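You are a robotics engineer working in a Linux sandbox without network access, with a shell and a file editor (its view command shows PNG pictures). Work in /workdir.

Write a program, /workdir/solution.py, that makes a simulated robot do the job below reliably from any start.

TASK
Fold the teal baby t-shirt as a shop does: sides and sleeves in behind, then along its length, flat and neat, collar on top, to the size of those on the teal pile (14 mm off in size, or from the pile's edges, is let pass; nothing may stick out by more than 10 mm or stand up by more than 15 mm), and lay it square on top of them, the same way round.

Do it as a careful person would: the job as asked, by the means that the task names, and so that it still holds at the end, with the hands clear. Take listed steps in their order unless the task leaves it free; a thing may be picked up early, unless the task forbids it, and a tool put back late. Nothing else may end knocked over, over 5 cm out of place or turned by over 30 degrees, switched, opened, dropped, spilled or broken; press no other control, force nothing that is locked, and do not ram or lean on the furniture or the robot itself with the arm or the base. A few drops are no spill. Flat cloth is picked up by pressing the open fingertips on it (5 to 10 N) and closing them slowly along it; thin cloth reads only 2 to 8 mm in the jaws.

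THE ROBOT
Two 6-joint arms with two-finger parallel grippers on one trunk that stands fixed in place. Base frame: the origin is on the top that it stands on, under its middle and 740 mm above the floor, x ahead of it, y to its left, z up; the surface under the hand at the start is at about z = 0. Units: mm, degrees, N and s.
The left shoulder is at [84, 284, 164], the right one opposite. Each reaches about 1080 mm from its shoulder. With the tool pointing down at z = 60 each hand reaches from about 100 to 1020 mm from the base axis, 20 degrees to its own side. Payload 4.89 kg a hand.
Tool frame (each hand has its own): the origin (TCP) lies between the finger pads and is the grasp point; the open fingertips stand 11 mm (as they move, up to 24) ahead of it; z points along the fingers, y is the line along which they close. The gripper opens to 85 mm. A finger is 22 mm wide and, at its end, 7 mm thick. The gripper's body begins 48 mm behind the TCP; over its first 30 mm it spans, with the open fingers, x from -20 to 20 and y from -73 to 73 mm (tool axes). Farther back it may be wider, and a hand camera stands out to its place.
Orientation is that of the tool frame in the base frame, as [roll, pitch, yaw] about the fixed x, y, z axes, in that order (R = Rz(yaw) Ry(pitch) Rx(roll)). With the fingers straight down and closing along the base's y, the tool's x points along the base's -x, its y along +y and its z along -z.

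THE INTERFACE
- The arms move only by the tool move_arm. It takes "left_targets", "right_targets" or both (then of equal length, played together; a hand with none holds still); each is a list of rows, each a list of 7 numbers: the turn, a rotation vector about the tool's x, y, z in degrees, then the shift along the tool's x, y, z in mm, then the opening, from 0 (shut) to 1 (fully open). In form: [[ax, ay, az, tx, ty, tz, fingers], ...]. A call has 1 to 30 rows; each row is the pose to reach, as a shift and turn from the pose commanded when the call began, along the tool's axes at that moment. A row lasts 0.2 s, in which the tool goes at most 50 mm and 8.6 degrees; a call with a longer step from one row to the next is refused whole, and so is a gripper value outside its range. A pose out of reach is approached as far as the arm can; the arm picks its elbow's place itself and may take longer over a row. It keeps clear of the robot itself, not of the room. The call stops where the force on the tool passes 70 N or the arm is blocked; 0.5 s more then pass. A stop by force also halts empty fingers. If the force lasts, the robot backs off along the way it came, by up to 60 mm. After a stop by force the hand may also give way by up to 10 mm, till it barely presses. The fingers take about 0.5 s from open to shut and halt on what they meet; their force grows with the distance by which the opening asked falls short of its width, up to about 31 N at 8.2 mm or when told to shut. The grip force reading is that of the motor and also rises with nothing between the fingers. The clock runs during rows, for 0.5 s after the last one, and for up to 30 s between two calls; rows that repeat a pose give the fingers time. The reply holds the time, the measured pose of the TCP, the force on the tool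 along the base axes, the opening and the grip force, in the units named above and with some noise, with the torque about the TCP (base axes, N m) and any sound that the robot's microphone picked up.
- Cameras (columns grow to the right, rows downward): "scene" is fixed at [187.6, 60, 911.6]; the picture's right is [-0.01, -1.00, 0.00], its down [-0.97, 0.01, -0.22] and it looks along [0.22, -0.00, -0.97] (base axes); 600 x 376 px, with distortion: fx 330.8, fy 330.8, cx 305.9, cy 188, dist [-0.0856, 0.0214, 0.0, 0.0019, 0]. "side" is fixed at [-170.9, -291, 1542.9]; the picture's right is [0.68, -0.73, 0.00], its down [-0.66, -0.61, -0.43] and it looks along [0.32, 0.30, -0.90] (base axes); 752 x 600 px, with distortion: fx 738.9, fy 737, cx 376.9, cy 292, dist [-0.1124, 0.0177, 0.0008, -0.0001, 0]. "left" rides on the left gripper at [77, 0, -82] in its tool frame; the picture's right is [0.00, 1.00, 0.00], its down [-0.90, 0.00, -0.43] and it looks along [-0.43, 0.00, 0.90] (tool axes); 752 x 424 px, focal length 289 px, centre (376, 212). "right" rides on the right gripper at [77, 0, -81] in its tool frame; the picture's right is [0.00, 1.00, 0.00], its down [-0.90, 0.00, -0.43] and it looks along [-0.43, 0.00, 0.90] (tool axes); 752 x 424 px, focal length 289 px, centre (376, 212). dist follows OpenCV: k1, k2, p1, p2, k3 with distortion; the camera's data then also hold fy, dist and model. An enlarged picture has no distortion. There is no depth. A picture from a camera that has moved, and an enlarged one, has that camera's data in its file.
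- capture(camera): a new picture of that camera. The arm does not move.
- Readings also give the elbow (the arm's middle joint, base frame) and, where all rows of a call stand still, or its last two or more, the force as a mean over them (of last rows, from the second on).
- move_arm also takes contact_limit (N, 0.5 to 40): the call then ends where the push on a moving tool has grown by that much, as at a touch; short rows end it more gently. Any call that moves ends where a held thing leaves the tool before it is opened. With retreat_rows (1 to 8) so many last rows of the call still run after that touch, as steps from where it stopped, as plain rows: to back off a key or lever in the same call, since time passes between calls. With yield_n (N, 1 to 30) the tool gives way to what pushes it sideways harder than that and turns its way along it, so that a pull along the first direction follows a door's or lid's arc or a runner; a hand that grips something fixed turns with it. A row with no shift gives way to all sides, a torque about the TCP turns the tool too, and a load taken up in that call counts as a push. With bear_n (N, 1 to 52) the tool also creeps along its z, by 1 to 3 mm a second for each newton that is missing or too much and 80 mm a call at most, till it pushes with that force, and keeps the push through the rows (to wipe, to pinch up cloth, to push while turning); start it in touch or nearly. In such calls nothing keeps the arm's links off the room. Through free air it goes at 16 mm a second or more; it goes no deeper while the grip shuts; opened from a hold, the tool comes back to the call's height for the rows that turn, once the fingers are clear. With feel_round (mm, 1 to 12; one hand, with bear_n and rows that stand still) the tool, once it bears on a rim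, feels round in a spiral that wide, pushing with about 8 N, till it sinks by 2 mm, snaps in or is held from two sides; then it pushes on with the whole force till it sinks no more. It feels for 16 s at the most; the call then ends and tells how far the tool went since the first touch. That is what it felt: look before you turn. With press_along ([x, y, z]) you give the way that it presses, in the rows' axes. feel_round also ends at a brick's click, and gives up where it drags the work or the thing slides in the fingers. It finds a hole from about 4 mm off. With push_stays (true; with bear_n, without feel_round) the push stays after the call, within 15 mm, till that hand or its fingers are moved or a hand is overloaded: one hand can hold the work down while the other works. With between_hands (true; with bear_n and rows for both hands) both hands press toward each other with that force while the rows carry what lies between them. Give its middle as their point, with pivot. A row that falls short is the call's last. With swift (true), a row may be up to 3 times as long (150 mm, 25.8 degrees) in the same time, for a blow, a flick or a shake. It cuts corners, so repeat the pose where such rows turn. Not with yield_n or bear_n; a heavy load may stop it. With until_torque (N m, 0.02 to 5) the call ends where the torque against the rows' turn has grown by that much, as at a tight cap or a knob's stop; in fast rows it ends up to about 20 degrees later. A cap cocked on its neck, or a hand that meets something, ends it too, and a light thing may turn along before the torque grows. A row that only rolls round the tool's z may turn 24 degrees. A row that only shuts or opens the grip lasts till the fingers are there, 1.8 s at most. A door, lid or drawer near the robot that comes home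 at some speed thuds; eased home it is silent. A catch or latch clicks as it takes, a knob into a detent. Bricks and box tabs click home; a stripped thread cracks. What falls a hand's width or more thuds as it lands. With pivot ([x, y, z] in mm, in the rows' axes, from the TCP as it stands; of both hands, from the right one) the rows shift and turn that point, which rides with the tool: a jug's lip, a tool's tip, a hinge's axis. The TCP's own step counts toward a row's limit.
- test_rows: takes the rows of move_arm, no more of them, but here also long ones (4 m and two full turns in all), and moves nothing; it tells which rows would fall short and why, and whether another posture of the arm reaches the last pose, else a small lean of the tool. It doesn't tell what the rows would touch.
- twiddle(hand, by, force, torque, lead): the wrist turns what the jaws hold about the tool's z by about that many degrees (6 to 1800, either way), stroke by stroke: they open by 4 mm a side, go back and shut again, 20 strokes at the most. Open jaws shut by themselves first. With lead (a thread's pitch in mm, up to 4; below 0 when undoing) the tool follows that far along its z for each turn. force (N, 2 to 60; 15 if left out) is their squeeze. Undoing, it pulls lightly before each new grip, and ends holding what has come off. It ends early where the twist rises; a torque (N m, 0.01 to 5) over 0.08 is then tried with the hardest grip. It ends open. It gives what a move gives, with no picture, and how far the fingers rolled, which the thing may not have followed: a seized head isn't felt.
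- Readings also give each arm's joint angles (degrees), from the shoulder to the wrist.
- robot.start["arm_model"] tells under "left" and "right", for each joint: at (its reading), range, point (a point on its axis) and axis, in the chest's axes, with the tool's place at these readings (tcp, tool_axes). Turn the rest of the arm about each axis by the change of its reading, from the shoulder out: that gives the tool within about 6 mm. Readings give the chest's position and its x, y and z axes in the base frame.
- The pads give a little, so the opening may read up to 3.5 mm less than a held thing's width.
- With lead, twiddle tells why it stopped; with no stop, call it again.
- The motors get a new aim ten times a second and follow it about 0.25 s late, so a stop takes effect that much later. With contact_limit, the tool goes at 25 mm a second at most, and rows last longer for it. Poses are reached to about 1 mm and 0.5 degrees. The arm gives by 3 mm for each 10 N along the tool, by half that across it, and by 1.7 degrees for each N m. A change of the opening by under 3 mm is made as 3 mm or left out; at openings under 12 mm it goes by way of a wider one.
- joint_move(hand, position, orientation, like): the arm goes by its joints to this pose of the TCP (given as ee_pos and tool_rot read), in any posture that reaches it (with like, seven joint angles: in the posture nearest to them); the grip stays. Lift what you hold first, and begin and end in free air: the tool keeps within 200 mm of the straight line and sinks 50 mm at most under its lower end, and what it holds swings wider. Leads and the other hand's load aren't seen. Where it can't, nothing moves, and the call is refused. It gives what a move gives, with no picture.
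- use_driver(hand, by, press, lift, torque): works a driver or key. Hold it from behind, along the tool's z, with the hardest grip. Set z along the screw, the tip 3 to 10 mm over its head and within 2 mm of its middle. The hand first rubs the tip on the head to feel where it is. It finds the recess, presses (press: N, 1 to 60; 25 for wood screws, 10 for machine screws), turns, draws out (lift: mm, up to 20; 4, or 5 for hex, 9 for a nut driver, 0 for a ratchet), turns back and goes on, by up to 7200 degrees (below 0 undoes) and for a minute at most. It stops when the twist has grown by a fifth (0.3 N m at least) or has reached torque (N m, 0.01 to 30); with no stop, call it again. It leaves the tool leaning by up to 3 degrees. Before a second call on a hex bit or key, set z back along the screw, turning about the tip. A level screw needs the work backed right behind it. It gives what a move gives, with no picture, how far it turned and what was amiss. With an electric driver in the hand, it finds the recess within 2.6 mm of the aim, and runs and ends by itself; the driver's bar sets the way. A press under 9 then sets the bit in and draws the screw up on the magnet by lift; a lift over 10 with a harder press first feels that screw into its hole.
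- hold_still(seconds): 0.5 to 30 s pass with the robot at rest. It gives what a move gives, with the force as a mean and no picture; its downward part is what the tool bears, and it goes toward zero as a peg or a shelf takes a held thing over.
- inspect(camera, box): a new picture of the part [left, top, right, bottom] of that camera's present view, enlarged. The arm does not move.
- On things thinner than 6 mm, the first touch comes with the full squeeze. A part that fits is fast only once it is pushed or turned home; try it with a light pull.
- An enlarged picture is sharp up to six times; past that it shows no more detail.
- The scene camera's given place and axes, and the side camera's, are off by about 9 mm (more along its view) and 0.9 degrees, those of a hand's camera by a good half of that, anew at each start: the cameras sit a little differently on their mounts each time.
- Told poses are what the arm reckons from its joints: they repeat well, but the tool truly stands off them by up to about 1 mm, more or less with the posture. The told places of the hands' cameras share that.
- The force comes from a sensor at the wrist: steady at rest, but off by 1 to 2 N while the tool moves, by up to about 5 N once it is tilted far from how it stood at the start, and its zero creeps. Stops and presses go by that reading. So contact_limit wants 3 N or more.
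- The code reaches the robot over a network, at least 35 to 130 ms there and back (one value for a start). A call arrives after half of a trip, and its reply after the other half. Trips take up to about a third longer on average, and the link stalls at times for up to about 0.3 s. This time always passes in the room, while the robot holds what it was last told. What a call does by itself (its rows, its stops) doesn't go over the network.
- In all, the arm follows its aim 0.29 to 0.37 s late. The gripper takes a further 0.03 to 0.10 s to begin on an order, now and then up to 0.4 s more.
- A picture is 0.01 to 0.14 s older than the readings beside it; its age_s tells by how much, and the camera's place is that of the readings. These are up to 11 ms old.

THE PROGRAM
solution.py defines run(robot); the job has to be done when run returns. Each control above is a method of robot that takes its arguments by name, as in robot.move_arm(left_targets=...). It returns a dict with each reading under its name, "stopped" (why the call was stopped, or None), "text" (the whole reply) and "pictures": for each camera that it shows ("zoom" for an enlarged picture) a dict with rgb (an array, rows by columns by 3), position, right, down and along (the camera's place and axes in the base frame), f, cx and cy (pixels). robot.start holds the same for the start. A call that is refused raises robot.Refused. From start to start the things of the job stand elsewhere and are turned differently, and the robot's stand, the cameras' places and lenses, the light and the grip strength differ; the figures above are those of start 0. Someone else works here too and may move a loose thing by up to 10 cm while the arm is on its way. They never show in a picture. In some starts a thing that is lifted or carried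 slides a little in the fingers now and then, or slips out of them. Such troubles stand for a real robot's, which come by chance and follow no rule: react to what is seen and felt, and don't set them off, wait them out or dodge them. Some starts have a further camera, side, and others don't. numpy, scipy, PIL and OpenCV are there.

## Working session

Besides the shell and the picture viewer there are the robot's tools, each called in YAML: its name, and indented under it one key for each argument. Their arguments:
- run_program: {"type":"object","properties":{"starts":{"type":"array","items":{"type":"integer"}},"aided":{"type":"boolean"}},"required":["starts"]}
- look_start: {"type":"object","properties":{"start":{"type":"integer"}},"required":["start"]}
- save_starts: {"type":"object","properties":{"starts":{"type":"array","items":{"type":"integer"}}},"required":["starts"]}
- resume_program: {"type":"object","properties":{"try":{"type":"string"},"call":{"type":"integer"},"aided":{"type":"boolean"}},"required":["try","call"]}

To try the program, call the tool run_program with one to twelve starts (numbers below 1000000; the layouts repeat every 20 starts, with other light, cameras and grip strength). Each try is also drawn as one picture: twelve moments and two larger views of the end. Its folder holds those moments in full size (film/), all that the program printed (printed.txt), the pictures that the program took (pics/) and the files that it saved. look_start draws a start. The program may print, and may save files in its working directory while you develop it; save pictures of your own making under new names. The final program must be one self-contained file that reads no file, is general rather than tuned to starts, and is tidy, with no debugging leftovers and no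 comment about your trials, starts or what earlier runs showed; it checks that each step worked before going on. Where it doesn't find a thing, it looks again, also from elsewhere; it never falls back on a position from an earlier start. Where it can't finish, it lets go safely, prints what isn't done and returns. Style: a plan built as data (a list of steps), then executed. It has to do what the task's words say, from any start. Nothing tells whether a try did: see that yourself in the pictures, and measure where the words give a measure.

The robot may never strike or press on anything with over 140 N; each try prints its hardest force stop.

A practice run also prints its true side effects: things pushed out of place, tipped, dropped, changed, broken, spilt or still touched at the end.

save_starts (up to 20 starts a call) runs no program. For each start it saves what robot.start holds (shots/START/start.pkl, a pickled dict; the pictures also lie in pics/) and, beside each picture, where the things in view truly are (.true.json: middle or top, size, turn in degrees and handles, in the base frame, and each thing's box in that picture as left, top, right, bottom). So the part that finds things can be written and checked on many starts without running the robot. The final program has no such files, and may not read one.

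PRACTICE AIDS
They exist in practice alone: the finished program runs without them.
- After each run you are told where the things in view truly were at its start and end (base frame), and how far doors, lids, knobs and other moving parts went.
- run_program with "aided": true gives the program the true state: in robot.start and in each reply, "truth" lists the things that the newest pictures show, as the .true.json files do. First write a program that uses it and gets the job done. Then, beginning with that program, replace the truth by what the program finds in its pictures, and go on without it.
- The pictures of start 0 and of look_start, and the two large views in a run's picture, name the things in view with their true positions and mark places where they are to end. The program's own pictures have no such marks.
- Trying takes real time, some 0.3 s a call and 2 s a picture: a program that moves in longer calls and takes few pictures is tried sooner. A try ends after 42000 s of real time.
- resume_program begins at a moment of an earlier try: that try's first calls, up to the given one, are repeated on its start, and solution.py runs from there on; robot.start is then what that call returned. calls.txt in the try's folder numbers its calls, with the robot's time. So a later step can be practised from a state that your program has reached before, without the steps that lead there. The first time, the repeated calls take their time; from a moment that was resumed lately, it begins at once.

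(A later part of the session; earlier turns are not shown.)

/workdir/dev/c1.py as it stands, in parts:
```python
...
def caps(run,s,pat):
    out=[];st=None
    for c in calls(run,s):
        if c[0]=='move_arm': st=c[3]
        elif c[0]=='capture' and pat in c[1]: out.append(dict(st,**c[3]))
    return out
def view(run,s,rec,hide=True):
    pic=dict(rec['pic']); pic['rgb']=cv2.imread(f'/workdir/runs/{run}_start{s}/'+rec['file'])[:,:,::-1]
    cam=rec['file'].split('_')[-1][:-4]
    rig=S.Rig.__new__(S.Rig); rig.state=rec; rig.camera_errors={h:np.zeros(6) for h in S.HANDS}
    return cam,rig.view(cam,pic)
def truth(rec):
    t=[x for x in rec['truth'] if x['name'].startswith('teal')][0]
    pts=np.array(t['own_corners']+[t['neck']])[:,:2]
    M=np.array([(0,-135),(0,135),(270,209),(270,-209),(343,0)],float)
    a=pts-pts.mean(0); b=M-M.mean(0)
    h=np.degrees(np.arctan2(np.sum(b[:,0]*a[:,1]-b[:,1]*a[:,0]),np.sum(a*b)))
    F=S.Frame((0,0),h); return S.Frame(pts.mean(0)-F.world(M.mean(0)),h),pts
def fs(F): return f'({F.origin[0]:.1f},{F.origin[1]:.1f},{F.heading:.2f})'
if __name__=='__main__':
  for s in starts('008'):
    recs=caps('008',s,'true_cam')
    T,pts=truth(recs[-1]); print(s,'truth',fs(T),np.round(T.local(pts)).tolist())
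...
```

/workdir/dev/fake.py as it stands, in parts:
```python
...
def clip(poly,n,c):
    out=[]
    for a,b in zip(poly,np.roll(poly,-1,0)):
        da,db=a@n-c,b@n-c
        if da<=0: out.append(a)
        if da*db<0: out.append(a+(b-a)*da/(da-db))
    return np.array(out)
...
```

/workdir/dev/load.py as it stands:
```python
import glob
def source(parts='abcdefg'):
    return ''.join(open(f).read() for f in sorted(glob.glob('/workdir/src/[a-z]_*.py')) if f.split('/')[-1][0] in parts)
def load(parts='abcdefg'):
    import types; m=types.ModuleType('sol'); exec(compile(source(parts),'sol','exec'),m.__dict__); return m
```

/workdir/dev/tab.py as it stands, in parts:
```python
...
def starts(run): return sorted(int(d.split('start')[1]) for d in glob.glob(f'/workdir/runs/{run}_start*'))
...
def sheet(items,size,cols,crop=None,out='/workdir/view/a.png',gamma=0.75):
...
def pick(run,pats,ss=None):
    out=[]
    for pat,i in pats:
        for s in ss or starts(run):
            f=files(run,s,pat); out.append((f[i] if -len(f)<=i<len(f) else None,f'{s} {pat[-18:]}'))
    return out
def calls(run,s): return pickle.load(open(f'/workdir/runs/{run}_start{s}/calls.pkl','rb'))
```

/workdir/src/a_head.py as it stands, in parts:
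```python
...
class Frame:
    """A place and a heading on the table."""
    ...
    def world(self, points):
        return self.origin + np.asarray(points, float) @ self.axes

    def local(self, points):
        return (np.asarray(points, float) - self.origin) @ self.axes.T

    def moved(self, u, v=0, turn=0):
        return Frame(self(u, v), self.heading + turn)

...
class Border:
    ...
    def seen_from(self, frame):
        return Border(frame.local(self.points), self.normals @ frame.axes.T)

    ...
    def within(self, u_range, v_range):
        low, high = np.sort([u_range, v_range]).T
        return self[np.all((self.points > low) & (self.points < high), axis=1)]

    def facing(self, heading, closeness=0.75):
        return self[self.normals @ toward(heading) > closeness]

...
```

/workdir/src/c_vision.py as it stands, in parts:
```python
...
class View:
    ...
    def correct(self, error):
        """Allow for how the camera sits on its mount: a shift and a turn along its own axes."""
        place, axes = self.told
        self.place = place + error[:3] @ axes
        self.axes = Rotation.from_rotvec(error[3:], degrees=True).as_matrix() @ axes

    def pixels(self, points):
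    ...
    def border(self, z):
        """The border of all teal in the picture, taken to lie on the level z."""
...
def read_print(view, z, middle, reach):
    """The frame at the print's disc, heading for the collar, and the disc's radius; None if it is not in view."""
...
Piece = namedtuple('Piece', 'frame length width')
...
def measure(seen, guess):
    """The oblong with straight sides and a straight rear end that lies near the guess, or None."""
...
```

```bash
cd /workdir/dev; for s in 20 21 23 24 25 29 30 31 32 34 37 39; do echo "== $s"; grep -E "variant|measure|read_print|!!|^end|mounting" ../runs/009_start$s/log.txt | cut -c1-130 | grep -v "mounting\|^end" | tr '\n' ' ' | sed 's/  -> //g' | cut -c1-900; echo; done; python - <<'EOF'
from tab import *
sheet(pick('009',[('side_is_in_left',1),('is_halved.find_package_left',0)]),(400,270),4,crop=(0.15,0.05,0.85,0.9))
EOF
```

```text
== 20
variant 5 measure (F(349.7,58.4,5.3), 354.6, 151.0) read_print (F(253.8,53.5,-176.9), 35.2) measure (F(253.1,49.9,-174.1), 171.6, 164.3) 

== 21
variant 3 measure (F(351.2,55.6,5.7), 354.3, 150.0) read_print (F(263.1,48.4,-178.5), 34.8) measure (F(259.2,45.2,-173.2), 171.4, 162.7) 

== 23
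variant 8 measure (F(349.3,56.9,5.4), 353.7, 149.6) read_print (F(251.8,56.1,-175.0), 34.9) measure (F(249.7,50.4,-172.5), 178.1, 162.0) read_print (F(329.7,16.0,-7.4), 34.3) measure (F(334.1,19.7,-7.3), 178.4, 161.5) read_print (F(360.9,-370.1,-27.9), 36.8) read_print (F(360.8,-370.0,-27.9), 36.0) measure (F(365.1,-379.7,-27.7), 166.7, 152.1) read_print (F(366.3,-376.8,-28.4), 34.9) measure (F(369.2,-381.9,-29.8), 174.7, 160.4) 

== 24
variant 8 measure (F(355.8,54.5,4.3), 354.1, 150.6) read_print (F(271.8,51.8,-176.2), 35.7) measure (F(265.0,46.3,-173.5), 172.2, 160.7) read_print (F(330.1,15.8,-7.0), 34.2) measure (F(339.3,19.3,-6.2), 173.2, 159.2) read_print (F(279.6,-328.0,-0.1), 36.7) read_print (F(280.0,-328.3,-0.1), 36.0) measure (F(287.8,-334.4,-0.4), 167.1, 151.8) read_print (F(280.2,-329.1,-0.1), 32.9) measure (F(287.6,-334.9,-0.6), 155.9, 141.7) 

== 25
variant 3 measure (F(346.3,56.5,5.7), 353.3, 149.9) read_print (F(260.3,48.5,-175.6), 34.8) measure (F(256.4,46.9,-175.6), 167.6, 164.6) 

== 29
variant 8 measure (F(347.0,57.4,5.5), 353.8, 150.2) read_print (F(252.4,47.1,-177.9), 35.3) measure (F(247.4,48.8,-173.6), 177.5, 166.1) read_print (F(329.9,19.9,-13.7), 33.0) measure (F(337.2,17.3,-14.6), 175.1, 165.9) read_print (F(402.1,-281.5,25.3), 36.6) read_print (F(402.1,-281.6,25.3), 36.0) measure (F(412.4,-283.7,25.7), 166.8, 151.8) read_print (F(407.9,-288.6,23.8), 33.9) measure (F(415.5,-288.3,34.0), 173.7, 163.0) 

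== 30
variant 8 measure (F(349.8,57.8,5.3), 354.2, 148.9) read_print (F(259.3,53.9,-176.8), 35.9) measure (F(258.3,51.3,-174.0), 172.5, 160.4) read_print (F(331.0,18.7,-10.0), 33.5) measure (F(336.4,21.4,-8.1), 172.0, 158.7) read_print (F(295.2,-332.0,-22.4), 36.6) read_print (F(295.3,-332.0,-22.4), 36.0) measure (F(300.6,-341.2,-23.2), 167.1, 152.4) read_print (F(295.6,-340.9,-26.5), 34.4) measure (F(298.6,-342.4,-23.4), 175.6, 160.1) 

== 31
variant 5 measure (F(353.2,58.7,5.6), 353.1, 148.5) read_print (F(258.3,50.1,-176.2), 35.5) measure (F(256.6,50.0,-175.6), 172.1, 161.4) 

== 32
variant 3 measure (F(350.8,57.7,5.8), 353.5, 150.7) read_print (F(260.7,45.0,-177.6), 35.1) measure (F(256.2,49.1,-175.2), 169.7, 170.8) 

== 34
variant 5 measure (F(350.0,59.4,5.3), 353.4, 149.5) read_print (F(254.9,53.4,-175.5), 35.8) measure (F(256.9,47.3,-174.0), 167.8, 163.0) 

== 37
variant 8 measure (F(349.8,54.4,2.0), 354.1, 150.3) read_print (F(262.9,51.2,-178.0), 35.3) measure (F(259.6,50.9,-177.3), 168.9, 163.8) read_print (F(329.1,23.6,-6.0), 33.3) measure (F(336.3,23.5,-6.0), 168.9, 160.8) read_print (F(309.6,-306.4,29.1), 36.6) read_print (F(309.6,-306.4,29.1), 36.0) measure (F(319.9,-308.1,29.0), 167.4, 152.4) read_print (F(314.2,-311.9,28.5), 35.0) measure (F(321.7,-309.7,29.3), 176.0, 164.9) 

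== 39
variant 8 measure (F(353.1,56.3,5.8), 353.9, 151.3) read_print (F(254.2,50.9,-178.0), 34.6) measure (F(255.6,46.4,-174.3), 170.1, 167.3) [57 turn_round.find_package] t=110.8 wall=2021 rows=11 stop=stopped in row 4 (right hand): the held thing left the tool; the comma read_print (F(289.0,70.5,132.4), 33.0) measure (F(286.6,67.1,134.2), 167.1, 170.0) 
```

View /workdir/view/a.png

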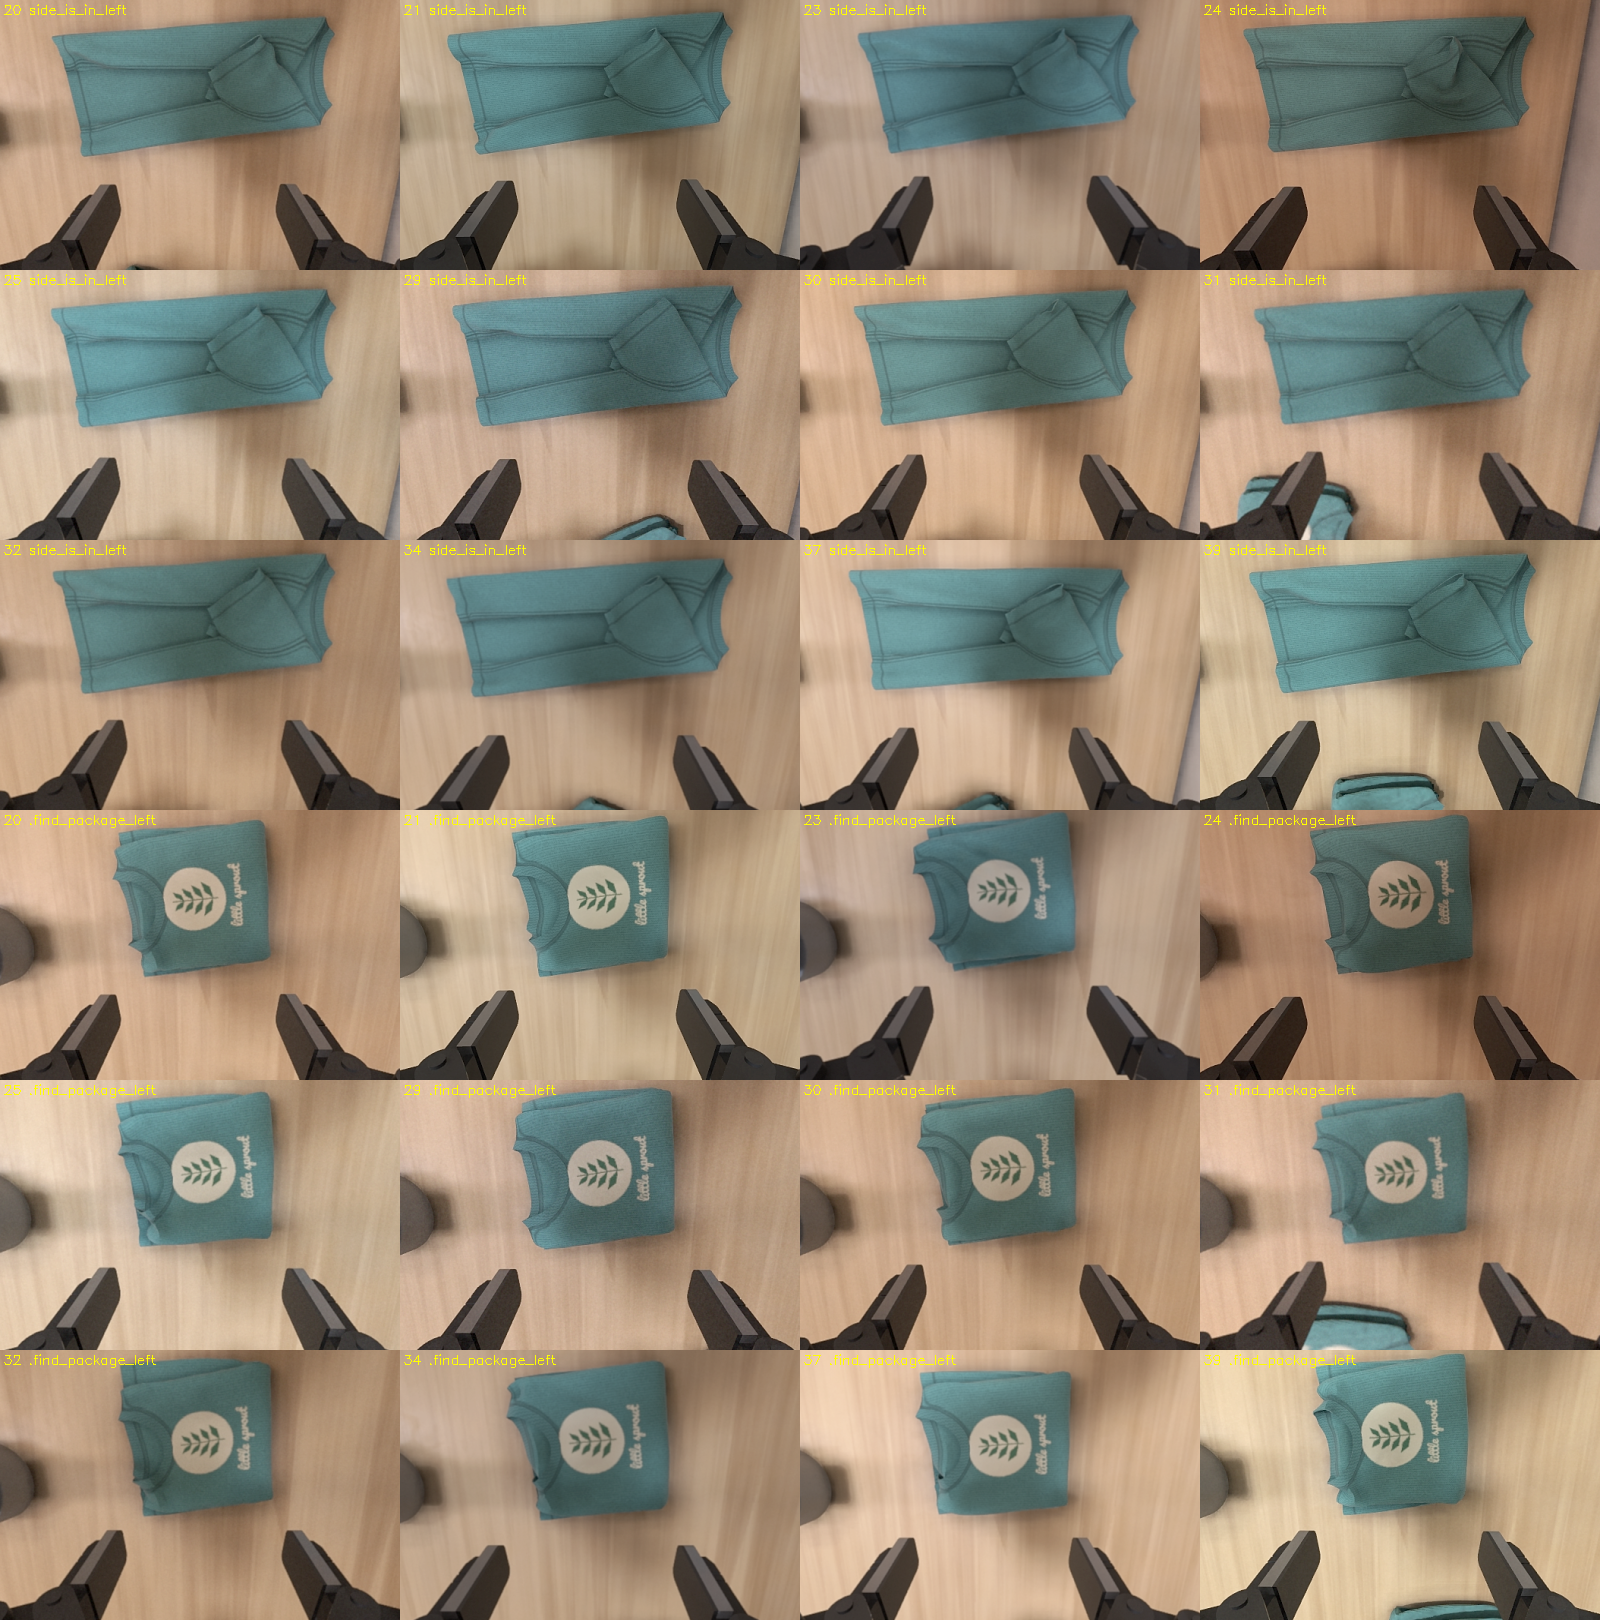

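```bash
cd /workdir/dev; python - <<'EOF'
from tab import *
ss=[23,24,29,30,37,39]
sheet(pick('009',[('turn_round.find_package_left',0),('over_left',0),('over_right',0),('is_on_pile.look_at_pile_right',0)],ss),(300,225),6,crop=(0.125,0.0,0.875,1))
EOF
grep -A3 "turn_round" ../runs/009_start20/log.txt | cut -c1-200 | head -12;  grep -A12 "turn_round" ../runs/009_start39/log.txt | cut -c1-250 | head -30; grep -A60 "lay_on_pile.take\]" ../runs/009_start24/log.txt | cut -c1-150 | head -40
```

```text
[52 turn_round] t=96.9 wall=1442 rows=24 stop=None
     l [329.2, 300.3, 210.4] [180.0, 0.2, 134.9] F [-0.4, -0.1, 0.2] w 85.3 q [-3.2, -31.7, 0.0, 132.5, 100.9, 89.8, -48.3]
     r [253.1, 49.6, 40.2] [179.9, 0.2, 95.9] F [0.5, -0.7, 1.0] w 85.3 q [52.4, 17.0, 0.0, 120.2, 137.1, 90.2, 136.5]
[53 turn_round.press] t=98.4 wall=1482 rows=4 stop=None
     r [253.2, 49.6, 37.0] [179.9, 0.2, 96.0] F [0.6, 0.0, 0.7] w 85.3 q [52.5, 17.4, 0.0, 120.4, 137.7, 90.2, 136.5]
[54 turn_round.press] t=99.9 wall=1527 rows=4 stop=None
     r [253.0, 49.7, 30.6] [179.9, 0.2, 96.0] F [0.2, -0.3, 0.4] w 85.3 q [52.5, 18.1, 0.0, 120.7, 138.8, 90.3, 136.5]
[55 turn_round.press] t=101.4 wall=1574 rows=4 stop=None
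     r [253.5, 49.7, 24.8] [179.8, 0.2, 96.0] F [0.5, -0.6, 0.9] w 85.3 q [52.5, 18.9, 0.0, 120.9, 139.7, 90.3, 136.5]
[56 let_go] t=102.7 wall=1612 rows=3 stop=None
     l [329.3, 300.1, 209.9] [180.0, 0.2, 134.9] F [0.0, 0.2, 0.1] w 85.3 q [-3.1, -31.6, 0.0, 132.5, 101.0, 89.8, -48.3]
--
[52 turn_round] t=99.6 wall=1527 rows=24 stop=None
     l [329.3, 300.3, 210.6] [-179.8, 0.0, 135.1] F [-0.3, -0.5, 0.3] w 84.8 q [-3.3, -31.5, 0.0, 132.3, 100.6, 89.9, -48.2]
     r [255.6, 46.0, 40.5] [-179.6, 0.2, 96.0] F [0.5, -0.2, 0.3] w 84.8 q [51.8, 16.8, 0.0, 120.5, 136.9, 89.9, 135.8]
[53 turn_round.press] t=101.1 wall=1564 rows=4 stop=None
     r [256.0, 45.9, 29.4] [-179.7, 0.1, 95.6] F [0.0, -0.1, -0.1] w 84.8 q [51.8, 18.1, 0.0, 121.0, 138.8, 89.9, 136.2]
[54 turn_round.press] t=102.6 wall=1619 rows=4 stop=None
     r [256.0, 46.1, 19.5] [-179.8, 0.1, 95.6] F [0.1, -0.2, 2.4] w 85.2 q [51.8, 19.3, 0.0, 121.4, 140.5, 89.9, 136.2]
[55 turn_round.press] t=104.1 wall=1700 rows=4 stop=None
     r [256.0, 46.5, 17.3] [179.8, 0.1, 95.5] F [1.0, -0.8, 6.9] w 85.5 q [51.9, 19.5, 0.0, 121.7, 141.3, 90.2, 136.4]
[56 turn_round.press] t=109.5 wall=1987 rows=23 stop=None
     r [334.6, 25.5, 15.4] [179.3, 0.1, -89.7] F [-1.2, 0.8, 7.8] w 87.2 q [43.2, 21.6, 0.0, 118.6, 139.8, 89.5, -47.0]
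[57 turn_round.find_package] t=110.8 wall=2021 rows=11 stop=stopped in row 4 (right hand): the held thing left the tool; the commanded pose is now the measured one
     l [330.0, 256.8, 205.7] [179.2, -1.6, 129.7] F [-0.1, -0.1, 0.2] w 84.8 q [7.4, -26.3, 0.0, 130.5, 103.6, 91.6, -43.0]
     r [325.0, -7.4, 81.9] [179.5, 0.1, -89.6] F [0.1, 0.0, 0.2] w 84.8 q [41.2, 10.4, 0.0, 120.7, 130.8, 89.6, -49.2]
[58 let_go] t=111.9 wall=2024 rows=2 stop=None
     l [329.9, 257.0, 206.2] [-179.9, -0.1, 129.7] F [-0.6, -0.6, 0.0] w 84.8 q [5.9, -27.3, 0.0, 131.0, 103.6, 90.0, -44.4]
     r [324.7, -7.2, 121.0] [180.0, 0.1, -89.6] F [0.0, 0.1, -0.2] w 84.8 q [41.4, 6.6, 0.0, 118.1, 124.8, 89.9, -49.0]
[59 turn_round] t=117.5 wall=2046 rows=24 stop=None
     l [330.7, 300.3, 210.6] [-179.7, 0.2, 135.1] F [-0.3, -0.6, 0.3] w 84.8 q [-3.3, -31.4, 0.0, 132.3, 100.9, 89.7, -48.3]
     r [255.9, 46.3, 41.3] [-179.8, 0.3, 95.8] F [0.0, -0.1, -0.1] w 84.8 q [51.9, 16.7, 0.0, 120.4, 136.8, 90.1, 136.0]
[60 turn_round.press] t=119.0 wall=2088 rows=4 stop=None
     r [256.2, 46.3, 29.9] [-179.9, 0.2, 95.9] F [0.1, 0.2, -0.1] w 84.8 q [51.9, 18.0, 0.0, 120.9, 138.7, 90.1, 136.0]
[61 turn_round.press] t=120.6 wall=2132 rows=4 stop=None
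     r [255.3, 46.4, 19.6] [180.0, 0.2, 95.9] F [0.2, 0.1, 1.9] w 85.2 q [52.0, 19.2, 0.0, 121.4, 140.5, 90.1, 136.0]
[62 turn_round.press] t=122.1 wall=2178 rows=4 stop=None
     r [256.5, 46.6, 17.3] [179.6, 0.1, 96.0] F [0.6, 0.5, 6.0] w 85.5 q [52.0, 19.5, 0.0, 121.7, 141.4, 90.4, 136.0]
[63 turn_round.press] t=127.4 wall=2326 rows=23 stop=None
     r [334.1, 25.3, 14.7] [179.0, 0.2, -90.7] F [-0.8, 2.1, 8.1] w 86.5 q [43.2, 21.6, 0.0, 118.7, 139.7, 89.2, -46.1]
[64 turn_round.find_package] t=130.5 wall=2352 rows=11 stop=None
     l [333.5, -32.0, 171.6] [179.8, -13.0, 89.9] F [-0.1, 0.4, -0.2] w 84.8 q [48.2, 13.6, 0.0, 99.4, 103.4, 98.8, -41.1]
```

View /workdir/view/a.png

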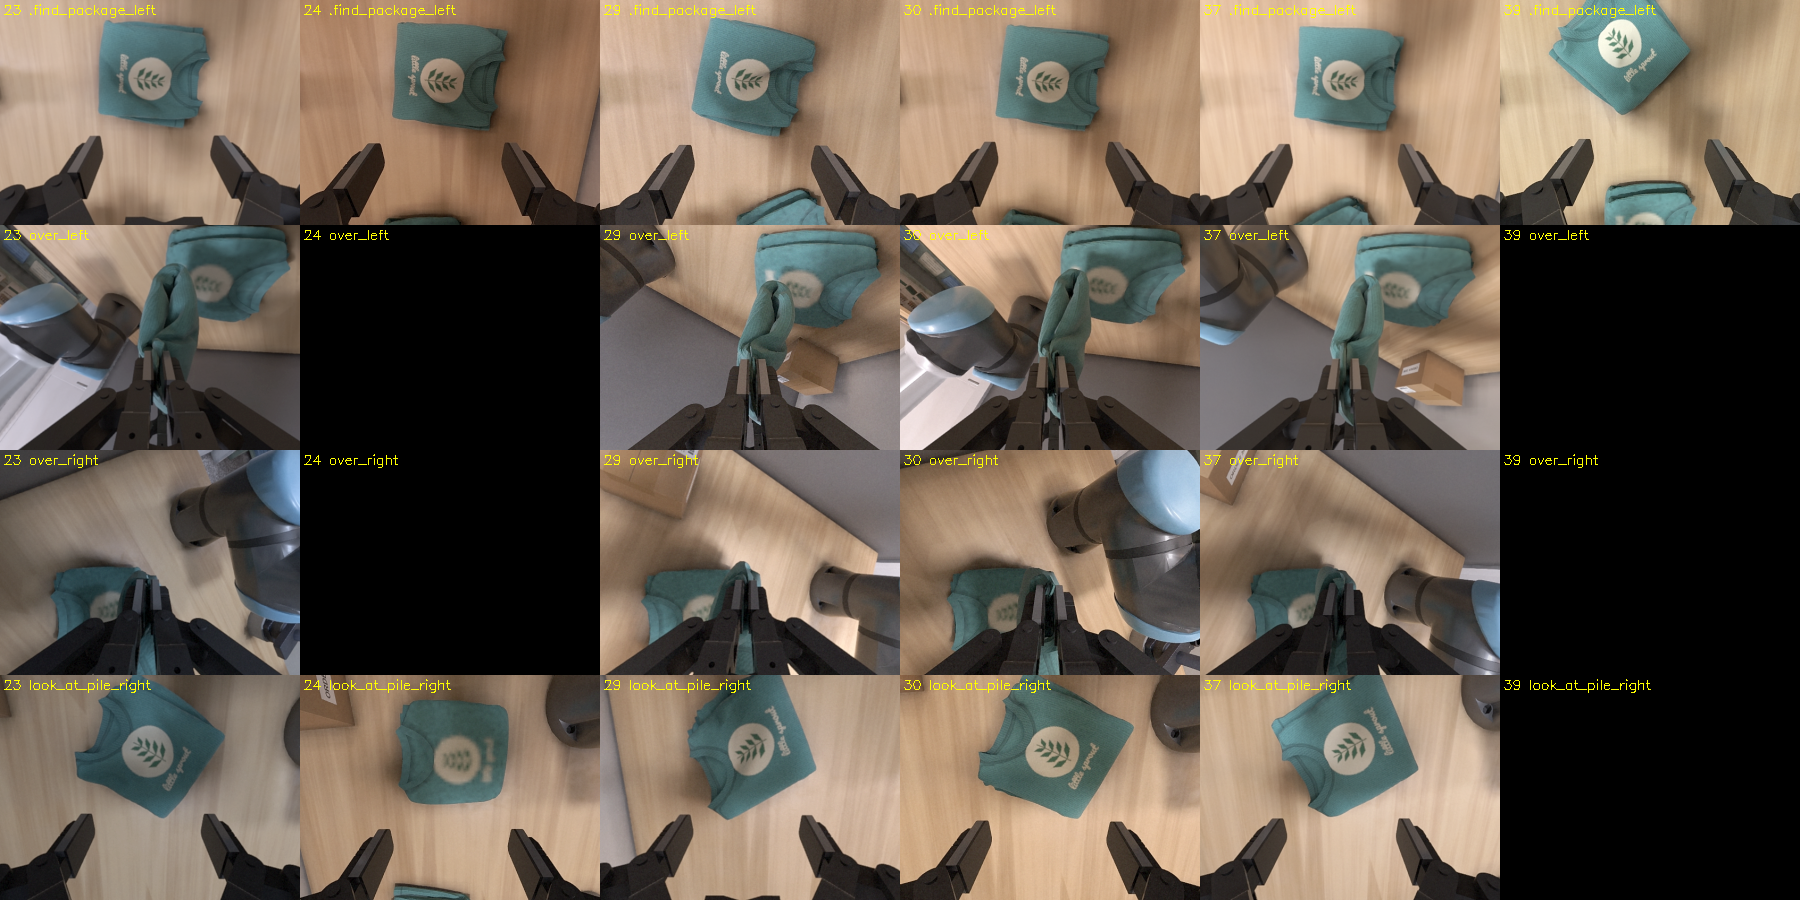

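```bash
cd /workdir/dev; python - <<'EOF'
from tab import *
for s in starts('009'):
    C=calls('009',s)
    o=[]
    for c in C:
        if c[0]=='capture' and any(k in c[1] for k in('side_is_in','find_package','is_on_pile')):
            t=[x for x in c[3]['truth'] if x['name'][0]=='t']
            o.append(t[0]['top_z'] if t else None)
    print(s,o, t[0]['corners'] if 'is_on' in C[-2][1] else '')
EOF
tail -22 ../runs/009_start24/log.txt | cut -c1-200; ls ../runs/009_start37/film
```

```text
20 [25.0, 27.0, 37.0] 
21 [24.0, 26.0, 36.0] 
23 [24.0, 29.0, 37.0, 38.0, 77.0] [[381.0, -480.0, 56.0], [466.0, -343.0, 67.0], [341.0, -277.0, 50.0], [261.0, -398.0, 56.0]]
24 [23.0, 32.0, 40.0, 37.0, 37.0] [[406.0, -68.0, 9.0], [428.0, 89.0, 3.0], [266.0, 99.0, 18.0], [246.0, -40.0, 20.0]]
25 [26.0, 27.0, 40.0] 
29 [26.0, 26.0, 36.0, 36.0, 75.0] [[376.0, -393.0, 53.0], [490.0, -334.0, 45.0], [438.0, -178.0, 47.0], [312.0, -262.0, 59.0]]
30 [25.0, 25.0, 36.0, 34.0, 75.0] [[328.0, -441.0, 53.0], [393.0, -293.0, 51.0], [254.0, -243.0, 51.0], [195.0, -374.0, 70.0]]
31 [26.0, 26.0, 40.0] 
32 [24.0, 25.0, 36.0] 
34 [24.0, 25.0, 37.0] 
37 [25.0, 25.0, 38.0, 38.0, 74.0] [[282.0, -413.0, 64.0], [421.0, -347.0, 46.0], [346.0, -208.0, 43.0], [214.0, -286.0, 56.0]]
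39 [25.0, 25.0, 35.0, 33.0] 
  -> read_print (F(330.1,15.8,-7.0), 34.2)
  -> measure (F(339.3,19.3,-6.2), 173.2, 159.2)
  -> carry_out None
[60 find_pile.look_at_pile] t=116.4 wall=2116 rows=10 stop=None
     l [330.6, 299.4, 210.1] [-179.8, 0.2, 135.0] F [0.6, 0.1, 0.6] w 85.1 q [-3.1, -31.3, 0.0, 132.3, 100.9, 89.7, -48.1]
     r [300.0, -282.5, 183.7] [-179.6, -12.2, -89.8] F [-0.2, 0.4, 1.3] w 85.1 q [12.1, -28.4, 0.0, 135.3, 104.7, 102.0, -77.9]
<61 find_pile.look_at_pile right> [{'centre': [331.0, 23.0, 13.0], 'top_z': 37.0, 'own_corners': [[418.0, 56.0, 11.0], [408.0, -25.0, 12.0], [347.0, 68.0, 23.0], [317.0, 35.0, 6.0]], 'lies_open': 0.28
  -> read_print (F(279.6,-328.0,-0.1), 36.7)
  -> read_print (F(280.0,-328.3,-0.1), 36.0)
  -> measure (F(287.8,-334.4,-0.4), 167.1, 151.8)
[62 let_go] t=117.9 wall=2123 rows=3 stop=None
     l [331.0, 299.4, 210.4] [-180.0, -0.4, 134.9] F [0.6, 0.1, 0.6] w 85.1 q [-2.6, -30.9, 0.0, 132.0, 100.9, 90.3, -47.6]
     r [300.2, -285.4, 183.3] [179.8, -0.3, -89.7] F [0.8, -0.1, 0.7] w 85.1 q [0.5, -34.3, 0.0, 137.4, 102.9, 90.3, -89.8]
[63 is_on_pile.look_at_pile] t=119.4 wall=2127 rows=4 stop=None
     l [330.6, 300.4, 210.3] [-179.9, 0.1, 134.9] F [0.2, -0.3, 0.2] w 85.1 q [-3.2, -31.4, 0.0, 132.3, 100.9, 89.8, -48.3]
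     r [288.2, -277.0, 183.4] [-179.7, -12.5, -90.3] F [0.8, -0.1, 0.6] w 85.1 q [14.2, -29.3, 0.0, 135.6, 103.4, 102.2, -75.2]
<64 is_on_pile.look_at_pile right> [{'centre': [331.0, 23.0, 13.0], 'top_z': 37.0, 'own_corners': [[418.0, 56.0, 11.0], [408.0, -25.0, 12.0], [347.0, 68.0, 23.0], [317.0, 35.0, 6.0]], 'lies_open': 0.2
  -> read_print (F(280.2,-329.1,-0.1), 32.9)
  -> measure (F(287.6,-334.9,-0.6), 155.9, 141.7)
  -> carry_out None
  -> carry_out None
end {rig: Rig, views: None, fixed_cameras: (scene, side), shirt: F(178.4,42.3,4.1), strip: (F(355.8,54.5,4.3), 354.1, 150.6), package: (F(339.3,19.3,-6.2), 173.2, 159.2), pile: F(287.8,-334.4,-0.4), p
00_0s.png
01_12s.png
02_18s.png
03_34s.png
04_50s.png
05_64s.png
06_70s.png
07_84s.png
08_100s.png
09_117s.png
10_126s.png
11_143s.png
```

View /workdir/runs/009_start37/film.png

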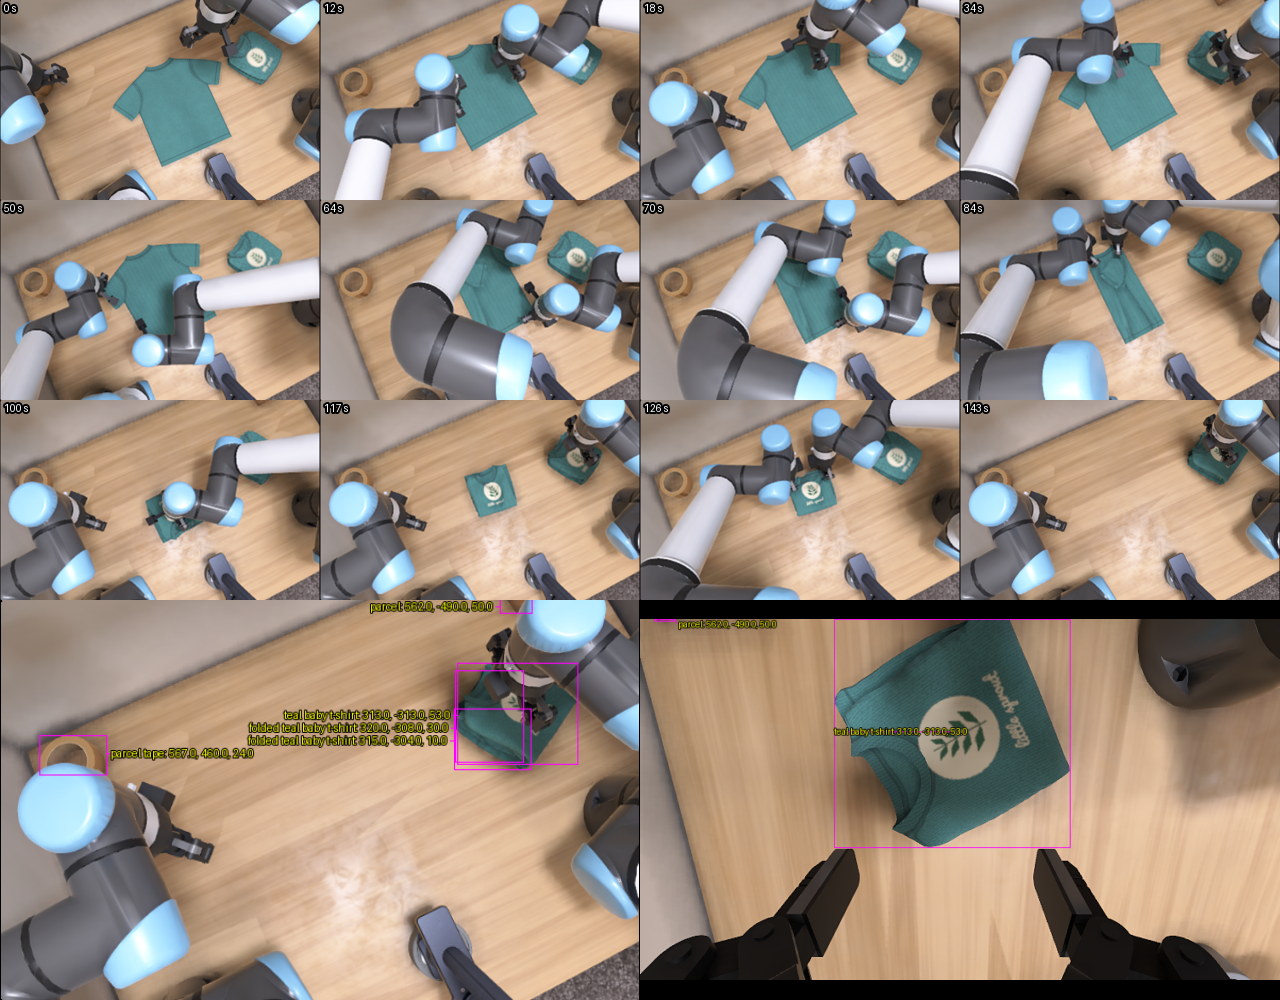

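```bash
cd /workdir/dev; cat > g1.py <<'EOF'
from c1 import *
def cview(run,s,r):
    cam,v=view(run,s,r)
    if cam in r['errors']: v.correct(r['errors'][cam])
    return v
def rect(v,F,ur,vr,z,sc=2,raw=None):
    U,V=np.meshgrid(np.arange(ur[0],ur[1],1/sc),np.arange(vr[1],vr[0],-1/sc))
    pts=F.world(np.dstack([U,V])); px=v.pixels(np.dstack([pts,np.full(U.shape,z)]))
    return cv2.remap(raw if raw is not None else np.clip(v.rgb[:,:,::-1],0,255).astype(np.uint8),px.astype(np.float32),None,cv2.INTER_CUBIC)
def shirt(rec): return [x for x in rec['truth'] if x['name'].startswith('teal')][0]
if __name__=='__main__':
  run=sys.argv[1]
  for s in starts(run):
    T,_=truth(caps(run,s,'true_cam')[-1]); o=[]
    for k,r in enumerate(caps(run,s,'side_is_in')[:2]):
        b=cview(run,s,r).border(5).seen_from(T); t=shirt(r); oc=np.array(t['own_corners'])
        for side in ((1,),(1,-1))[k]:
            e=b.facing(90*side); o.append(' '.join('%3.0f'%abs(np.median(e.within((u-15,u+15),(side*40,side*110)).points[:,1])) for u in (15,90,170,240,310)))
        L=np.c_[T.local(oc[:,:2]),oc[:,2]]; o.append(str(np.round(L[[1,2] if k==0 else [0,3]]).astype(int).tolist()).replace(' ',''))
    print(s,' | '.join(o))
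EOF
OMP_NUM_THREADS=1 python g1.py 009 2>&1 | grep -v Warn; python - <<'EOF'
from g1 import *
ims=[]
for s in (20,24,29,37):
    T,_=truth(caps('009',s,'true_cam')[-1])
    for r in caps('009',s,'side_is_in')[:2]:
        im=rect(cview('009',s,r),T,(-20,380),(-110,110),5,2,cv2.imread(f'/workdir/runs/009_start{s}/'+r['file']))
        for v in (79,-79): cv2.line(im,(0,(110-v)*2),(800,(110-v)*2),(0,255,255),1)
        ims.append((im,str(s)))
sheet(ims,(800,440),2)
EOF
```

```text
20  82  79  76  74  71 | [[6,41,14],[258,-57,9]] |  80  77  74  71  68 |  83  79  76  75  74 | [[6,-45,13],[258,43,21]]
21  82  80  76  75  73 | [[4,44,13],[258,-56,9]] |  80  78  74  72  70 |  79  77  74  73  73 | [[-2,-45,12],[254,46,21]]
23  80  80  75  73  69 | [[7,39,11],[255,-59,11]] |  78  77  73  69  64 |  84  80  76  73  72 | [[-1,-50,12],[252,43,23]]
24  81  79  76  74  72 | [[5,37,14],[257,-54,17]] |  78  76  72  69  66 |  81  80  77  75  75 | [[5,-42,13],[250,39,25]]
25  80  79  77  76  74 | [[7,42,12],[258,-53,15]] |  79  77  73  71  69 |  80  77  75  74  74 | [[1,-39,15],[252,42,20]]
29  82  81  78  78  76 | [[5,42,13],[256,-43,17]] |  82  80  76  75  71 |  78  75  72  71  71 | [[0,-39,16],[259,54,18]]
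30  84  81  77  75  72 | [[2,47,11],[257,-57,10]] |  83  79  75  71  67 |  78  75  73  72  71 | [[4,-40,13],[258,54,21]]
31  83  80  76  74  71 | [[2,49,13],[257,-57,13]] |  79  77  73  70  65 |  78  77  74  74  75 | [[5,-35,14],[261,46,19]]
32  83  80  75  74  72 | [[3,48,11],[257,-55,13]] |  81  78  73  72  69 |  83  79  76  74  74 | [[3,-43,11],[256,48,21]]
34  79  79  77  77  75 | [[4,29,14],[256,-46,18]] |  78  76  74  72  69 |  79  76  74  73  74 | [[3,-40,11],[259,45,20]]
37  86  82  77  73  67 | [[7,46,10],[253,-59,11]] |  83  79  73  70  64 |  76  76  75  76  78 | [[2,-33,11],[259,38,18]]
39  82  80  76  74  71 | [[5,43,13],[255,-57,14]] |  80  77  74  71  67 |  81  79  76  75  75 | [[2,-40,16],[257,41,18]]
```

View /workdir/view/a.png

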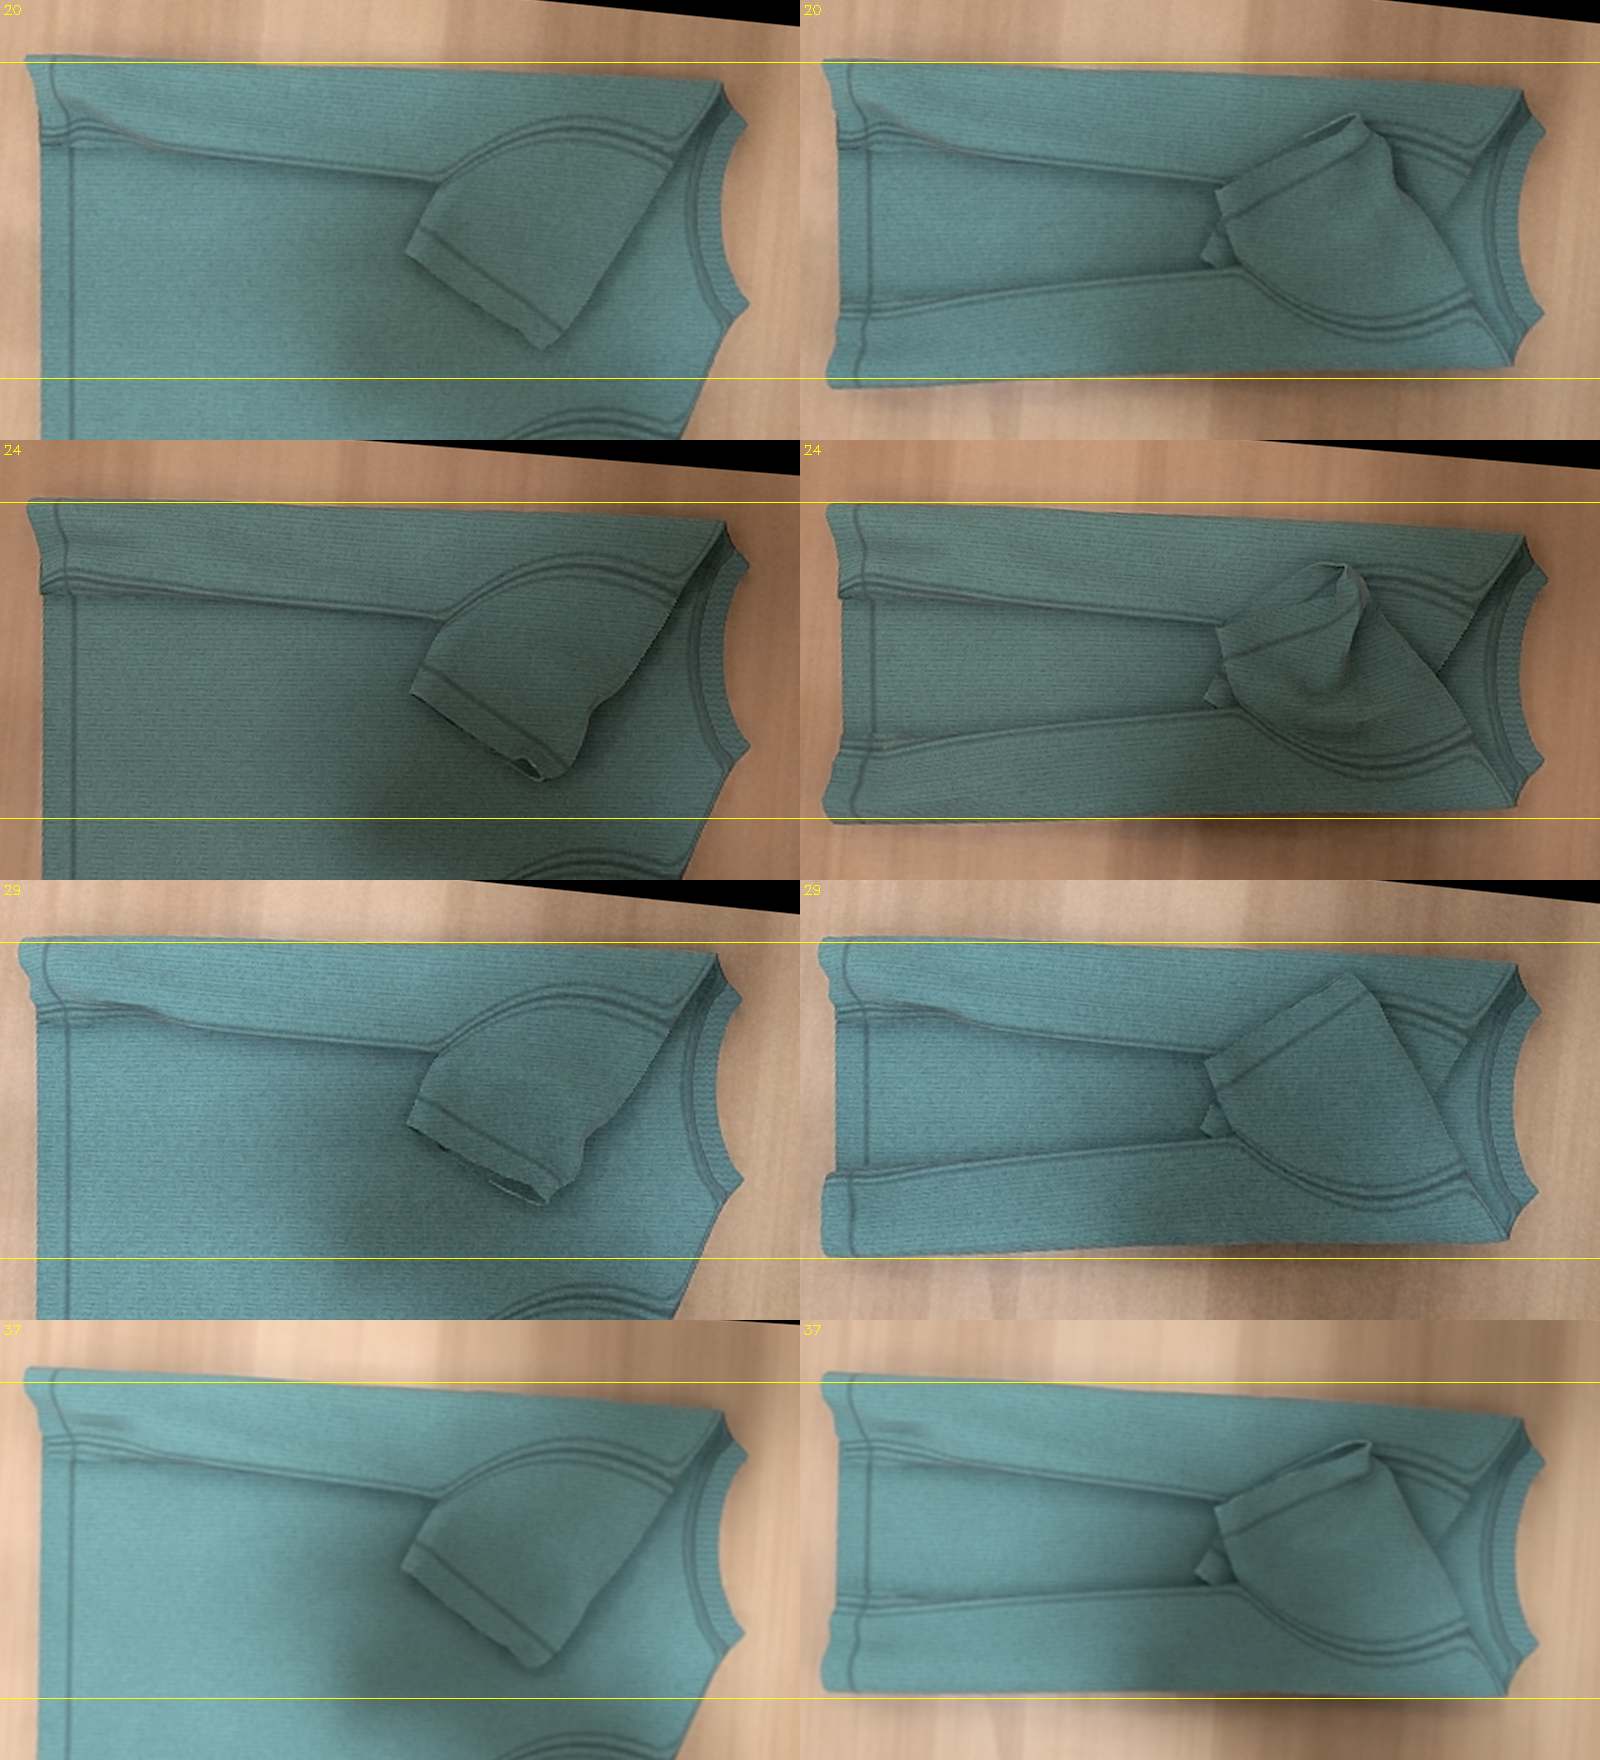

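```bash
cd /workdir/dev; cat > g2.py <<'EOF'
from g1 import *
def pile_of(run,s):
    for c in calls(run,s)[::-1]:
        t=[x for x in c[3]['truth'] if x['name'].startswith('folded')]
        if t and max(x['centre'][2] for x in t)>25:
            p=max(t,key=lambda x:x['centre'][2]); return S.Frame(p['centre'][:2],p['yaw']+90)
def box(im,a,b,c,sc=2,R=110): cv2.rectangle(im,(int((R-a)*sc),int((R-b)*sc)),(int((R+a)*sc),int((R+b)*sc)),c,1)
def raw(run,s,r): return cv2.imread(f'/workdir/runs/{run}_start{s}/'+r['file'])
if __name__=='__main__':
  ims=[]
  for s in (23,29,30,37):
    P=pile_of('009',s); r=caps('009',s,'is_on_pile')[-1]
    im=rect(cview('009',s,r),P,(-110,110),(-110,110),52,2,raw('009',s,r)); box(im,89,81.5,(0,255,255)); ims.append((im,str(s)))
  for s in (23,29,30,37,24,20,25,32):
    r=caps('009',s,'find_package')[-1]; v=cview('009',s,r); F=S.read_print(v,20,np.array(shirt(r)['centre'][:2]),100)[0]
    pc=S.measure(v.border(10),S.Piece(F.moved(4),177,158))
    im=rect(v,pc.frame,(-110,110),(-110,110),10,2,raw('009',s,r)); box(im,89,81.5,(0,255,255)); ims.append((im,str(s)))
  sheet(ims,(440,440),4)
EOF
python g2.py
```

```text
(no output)
```

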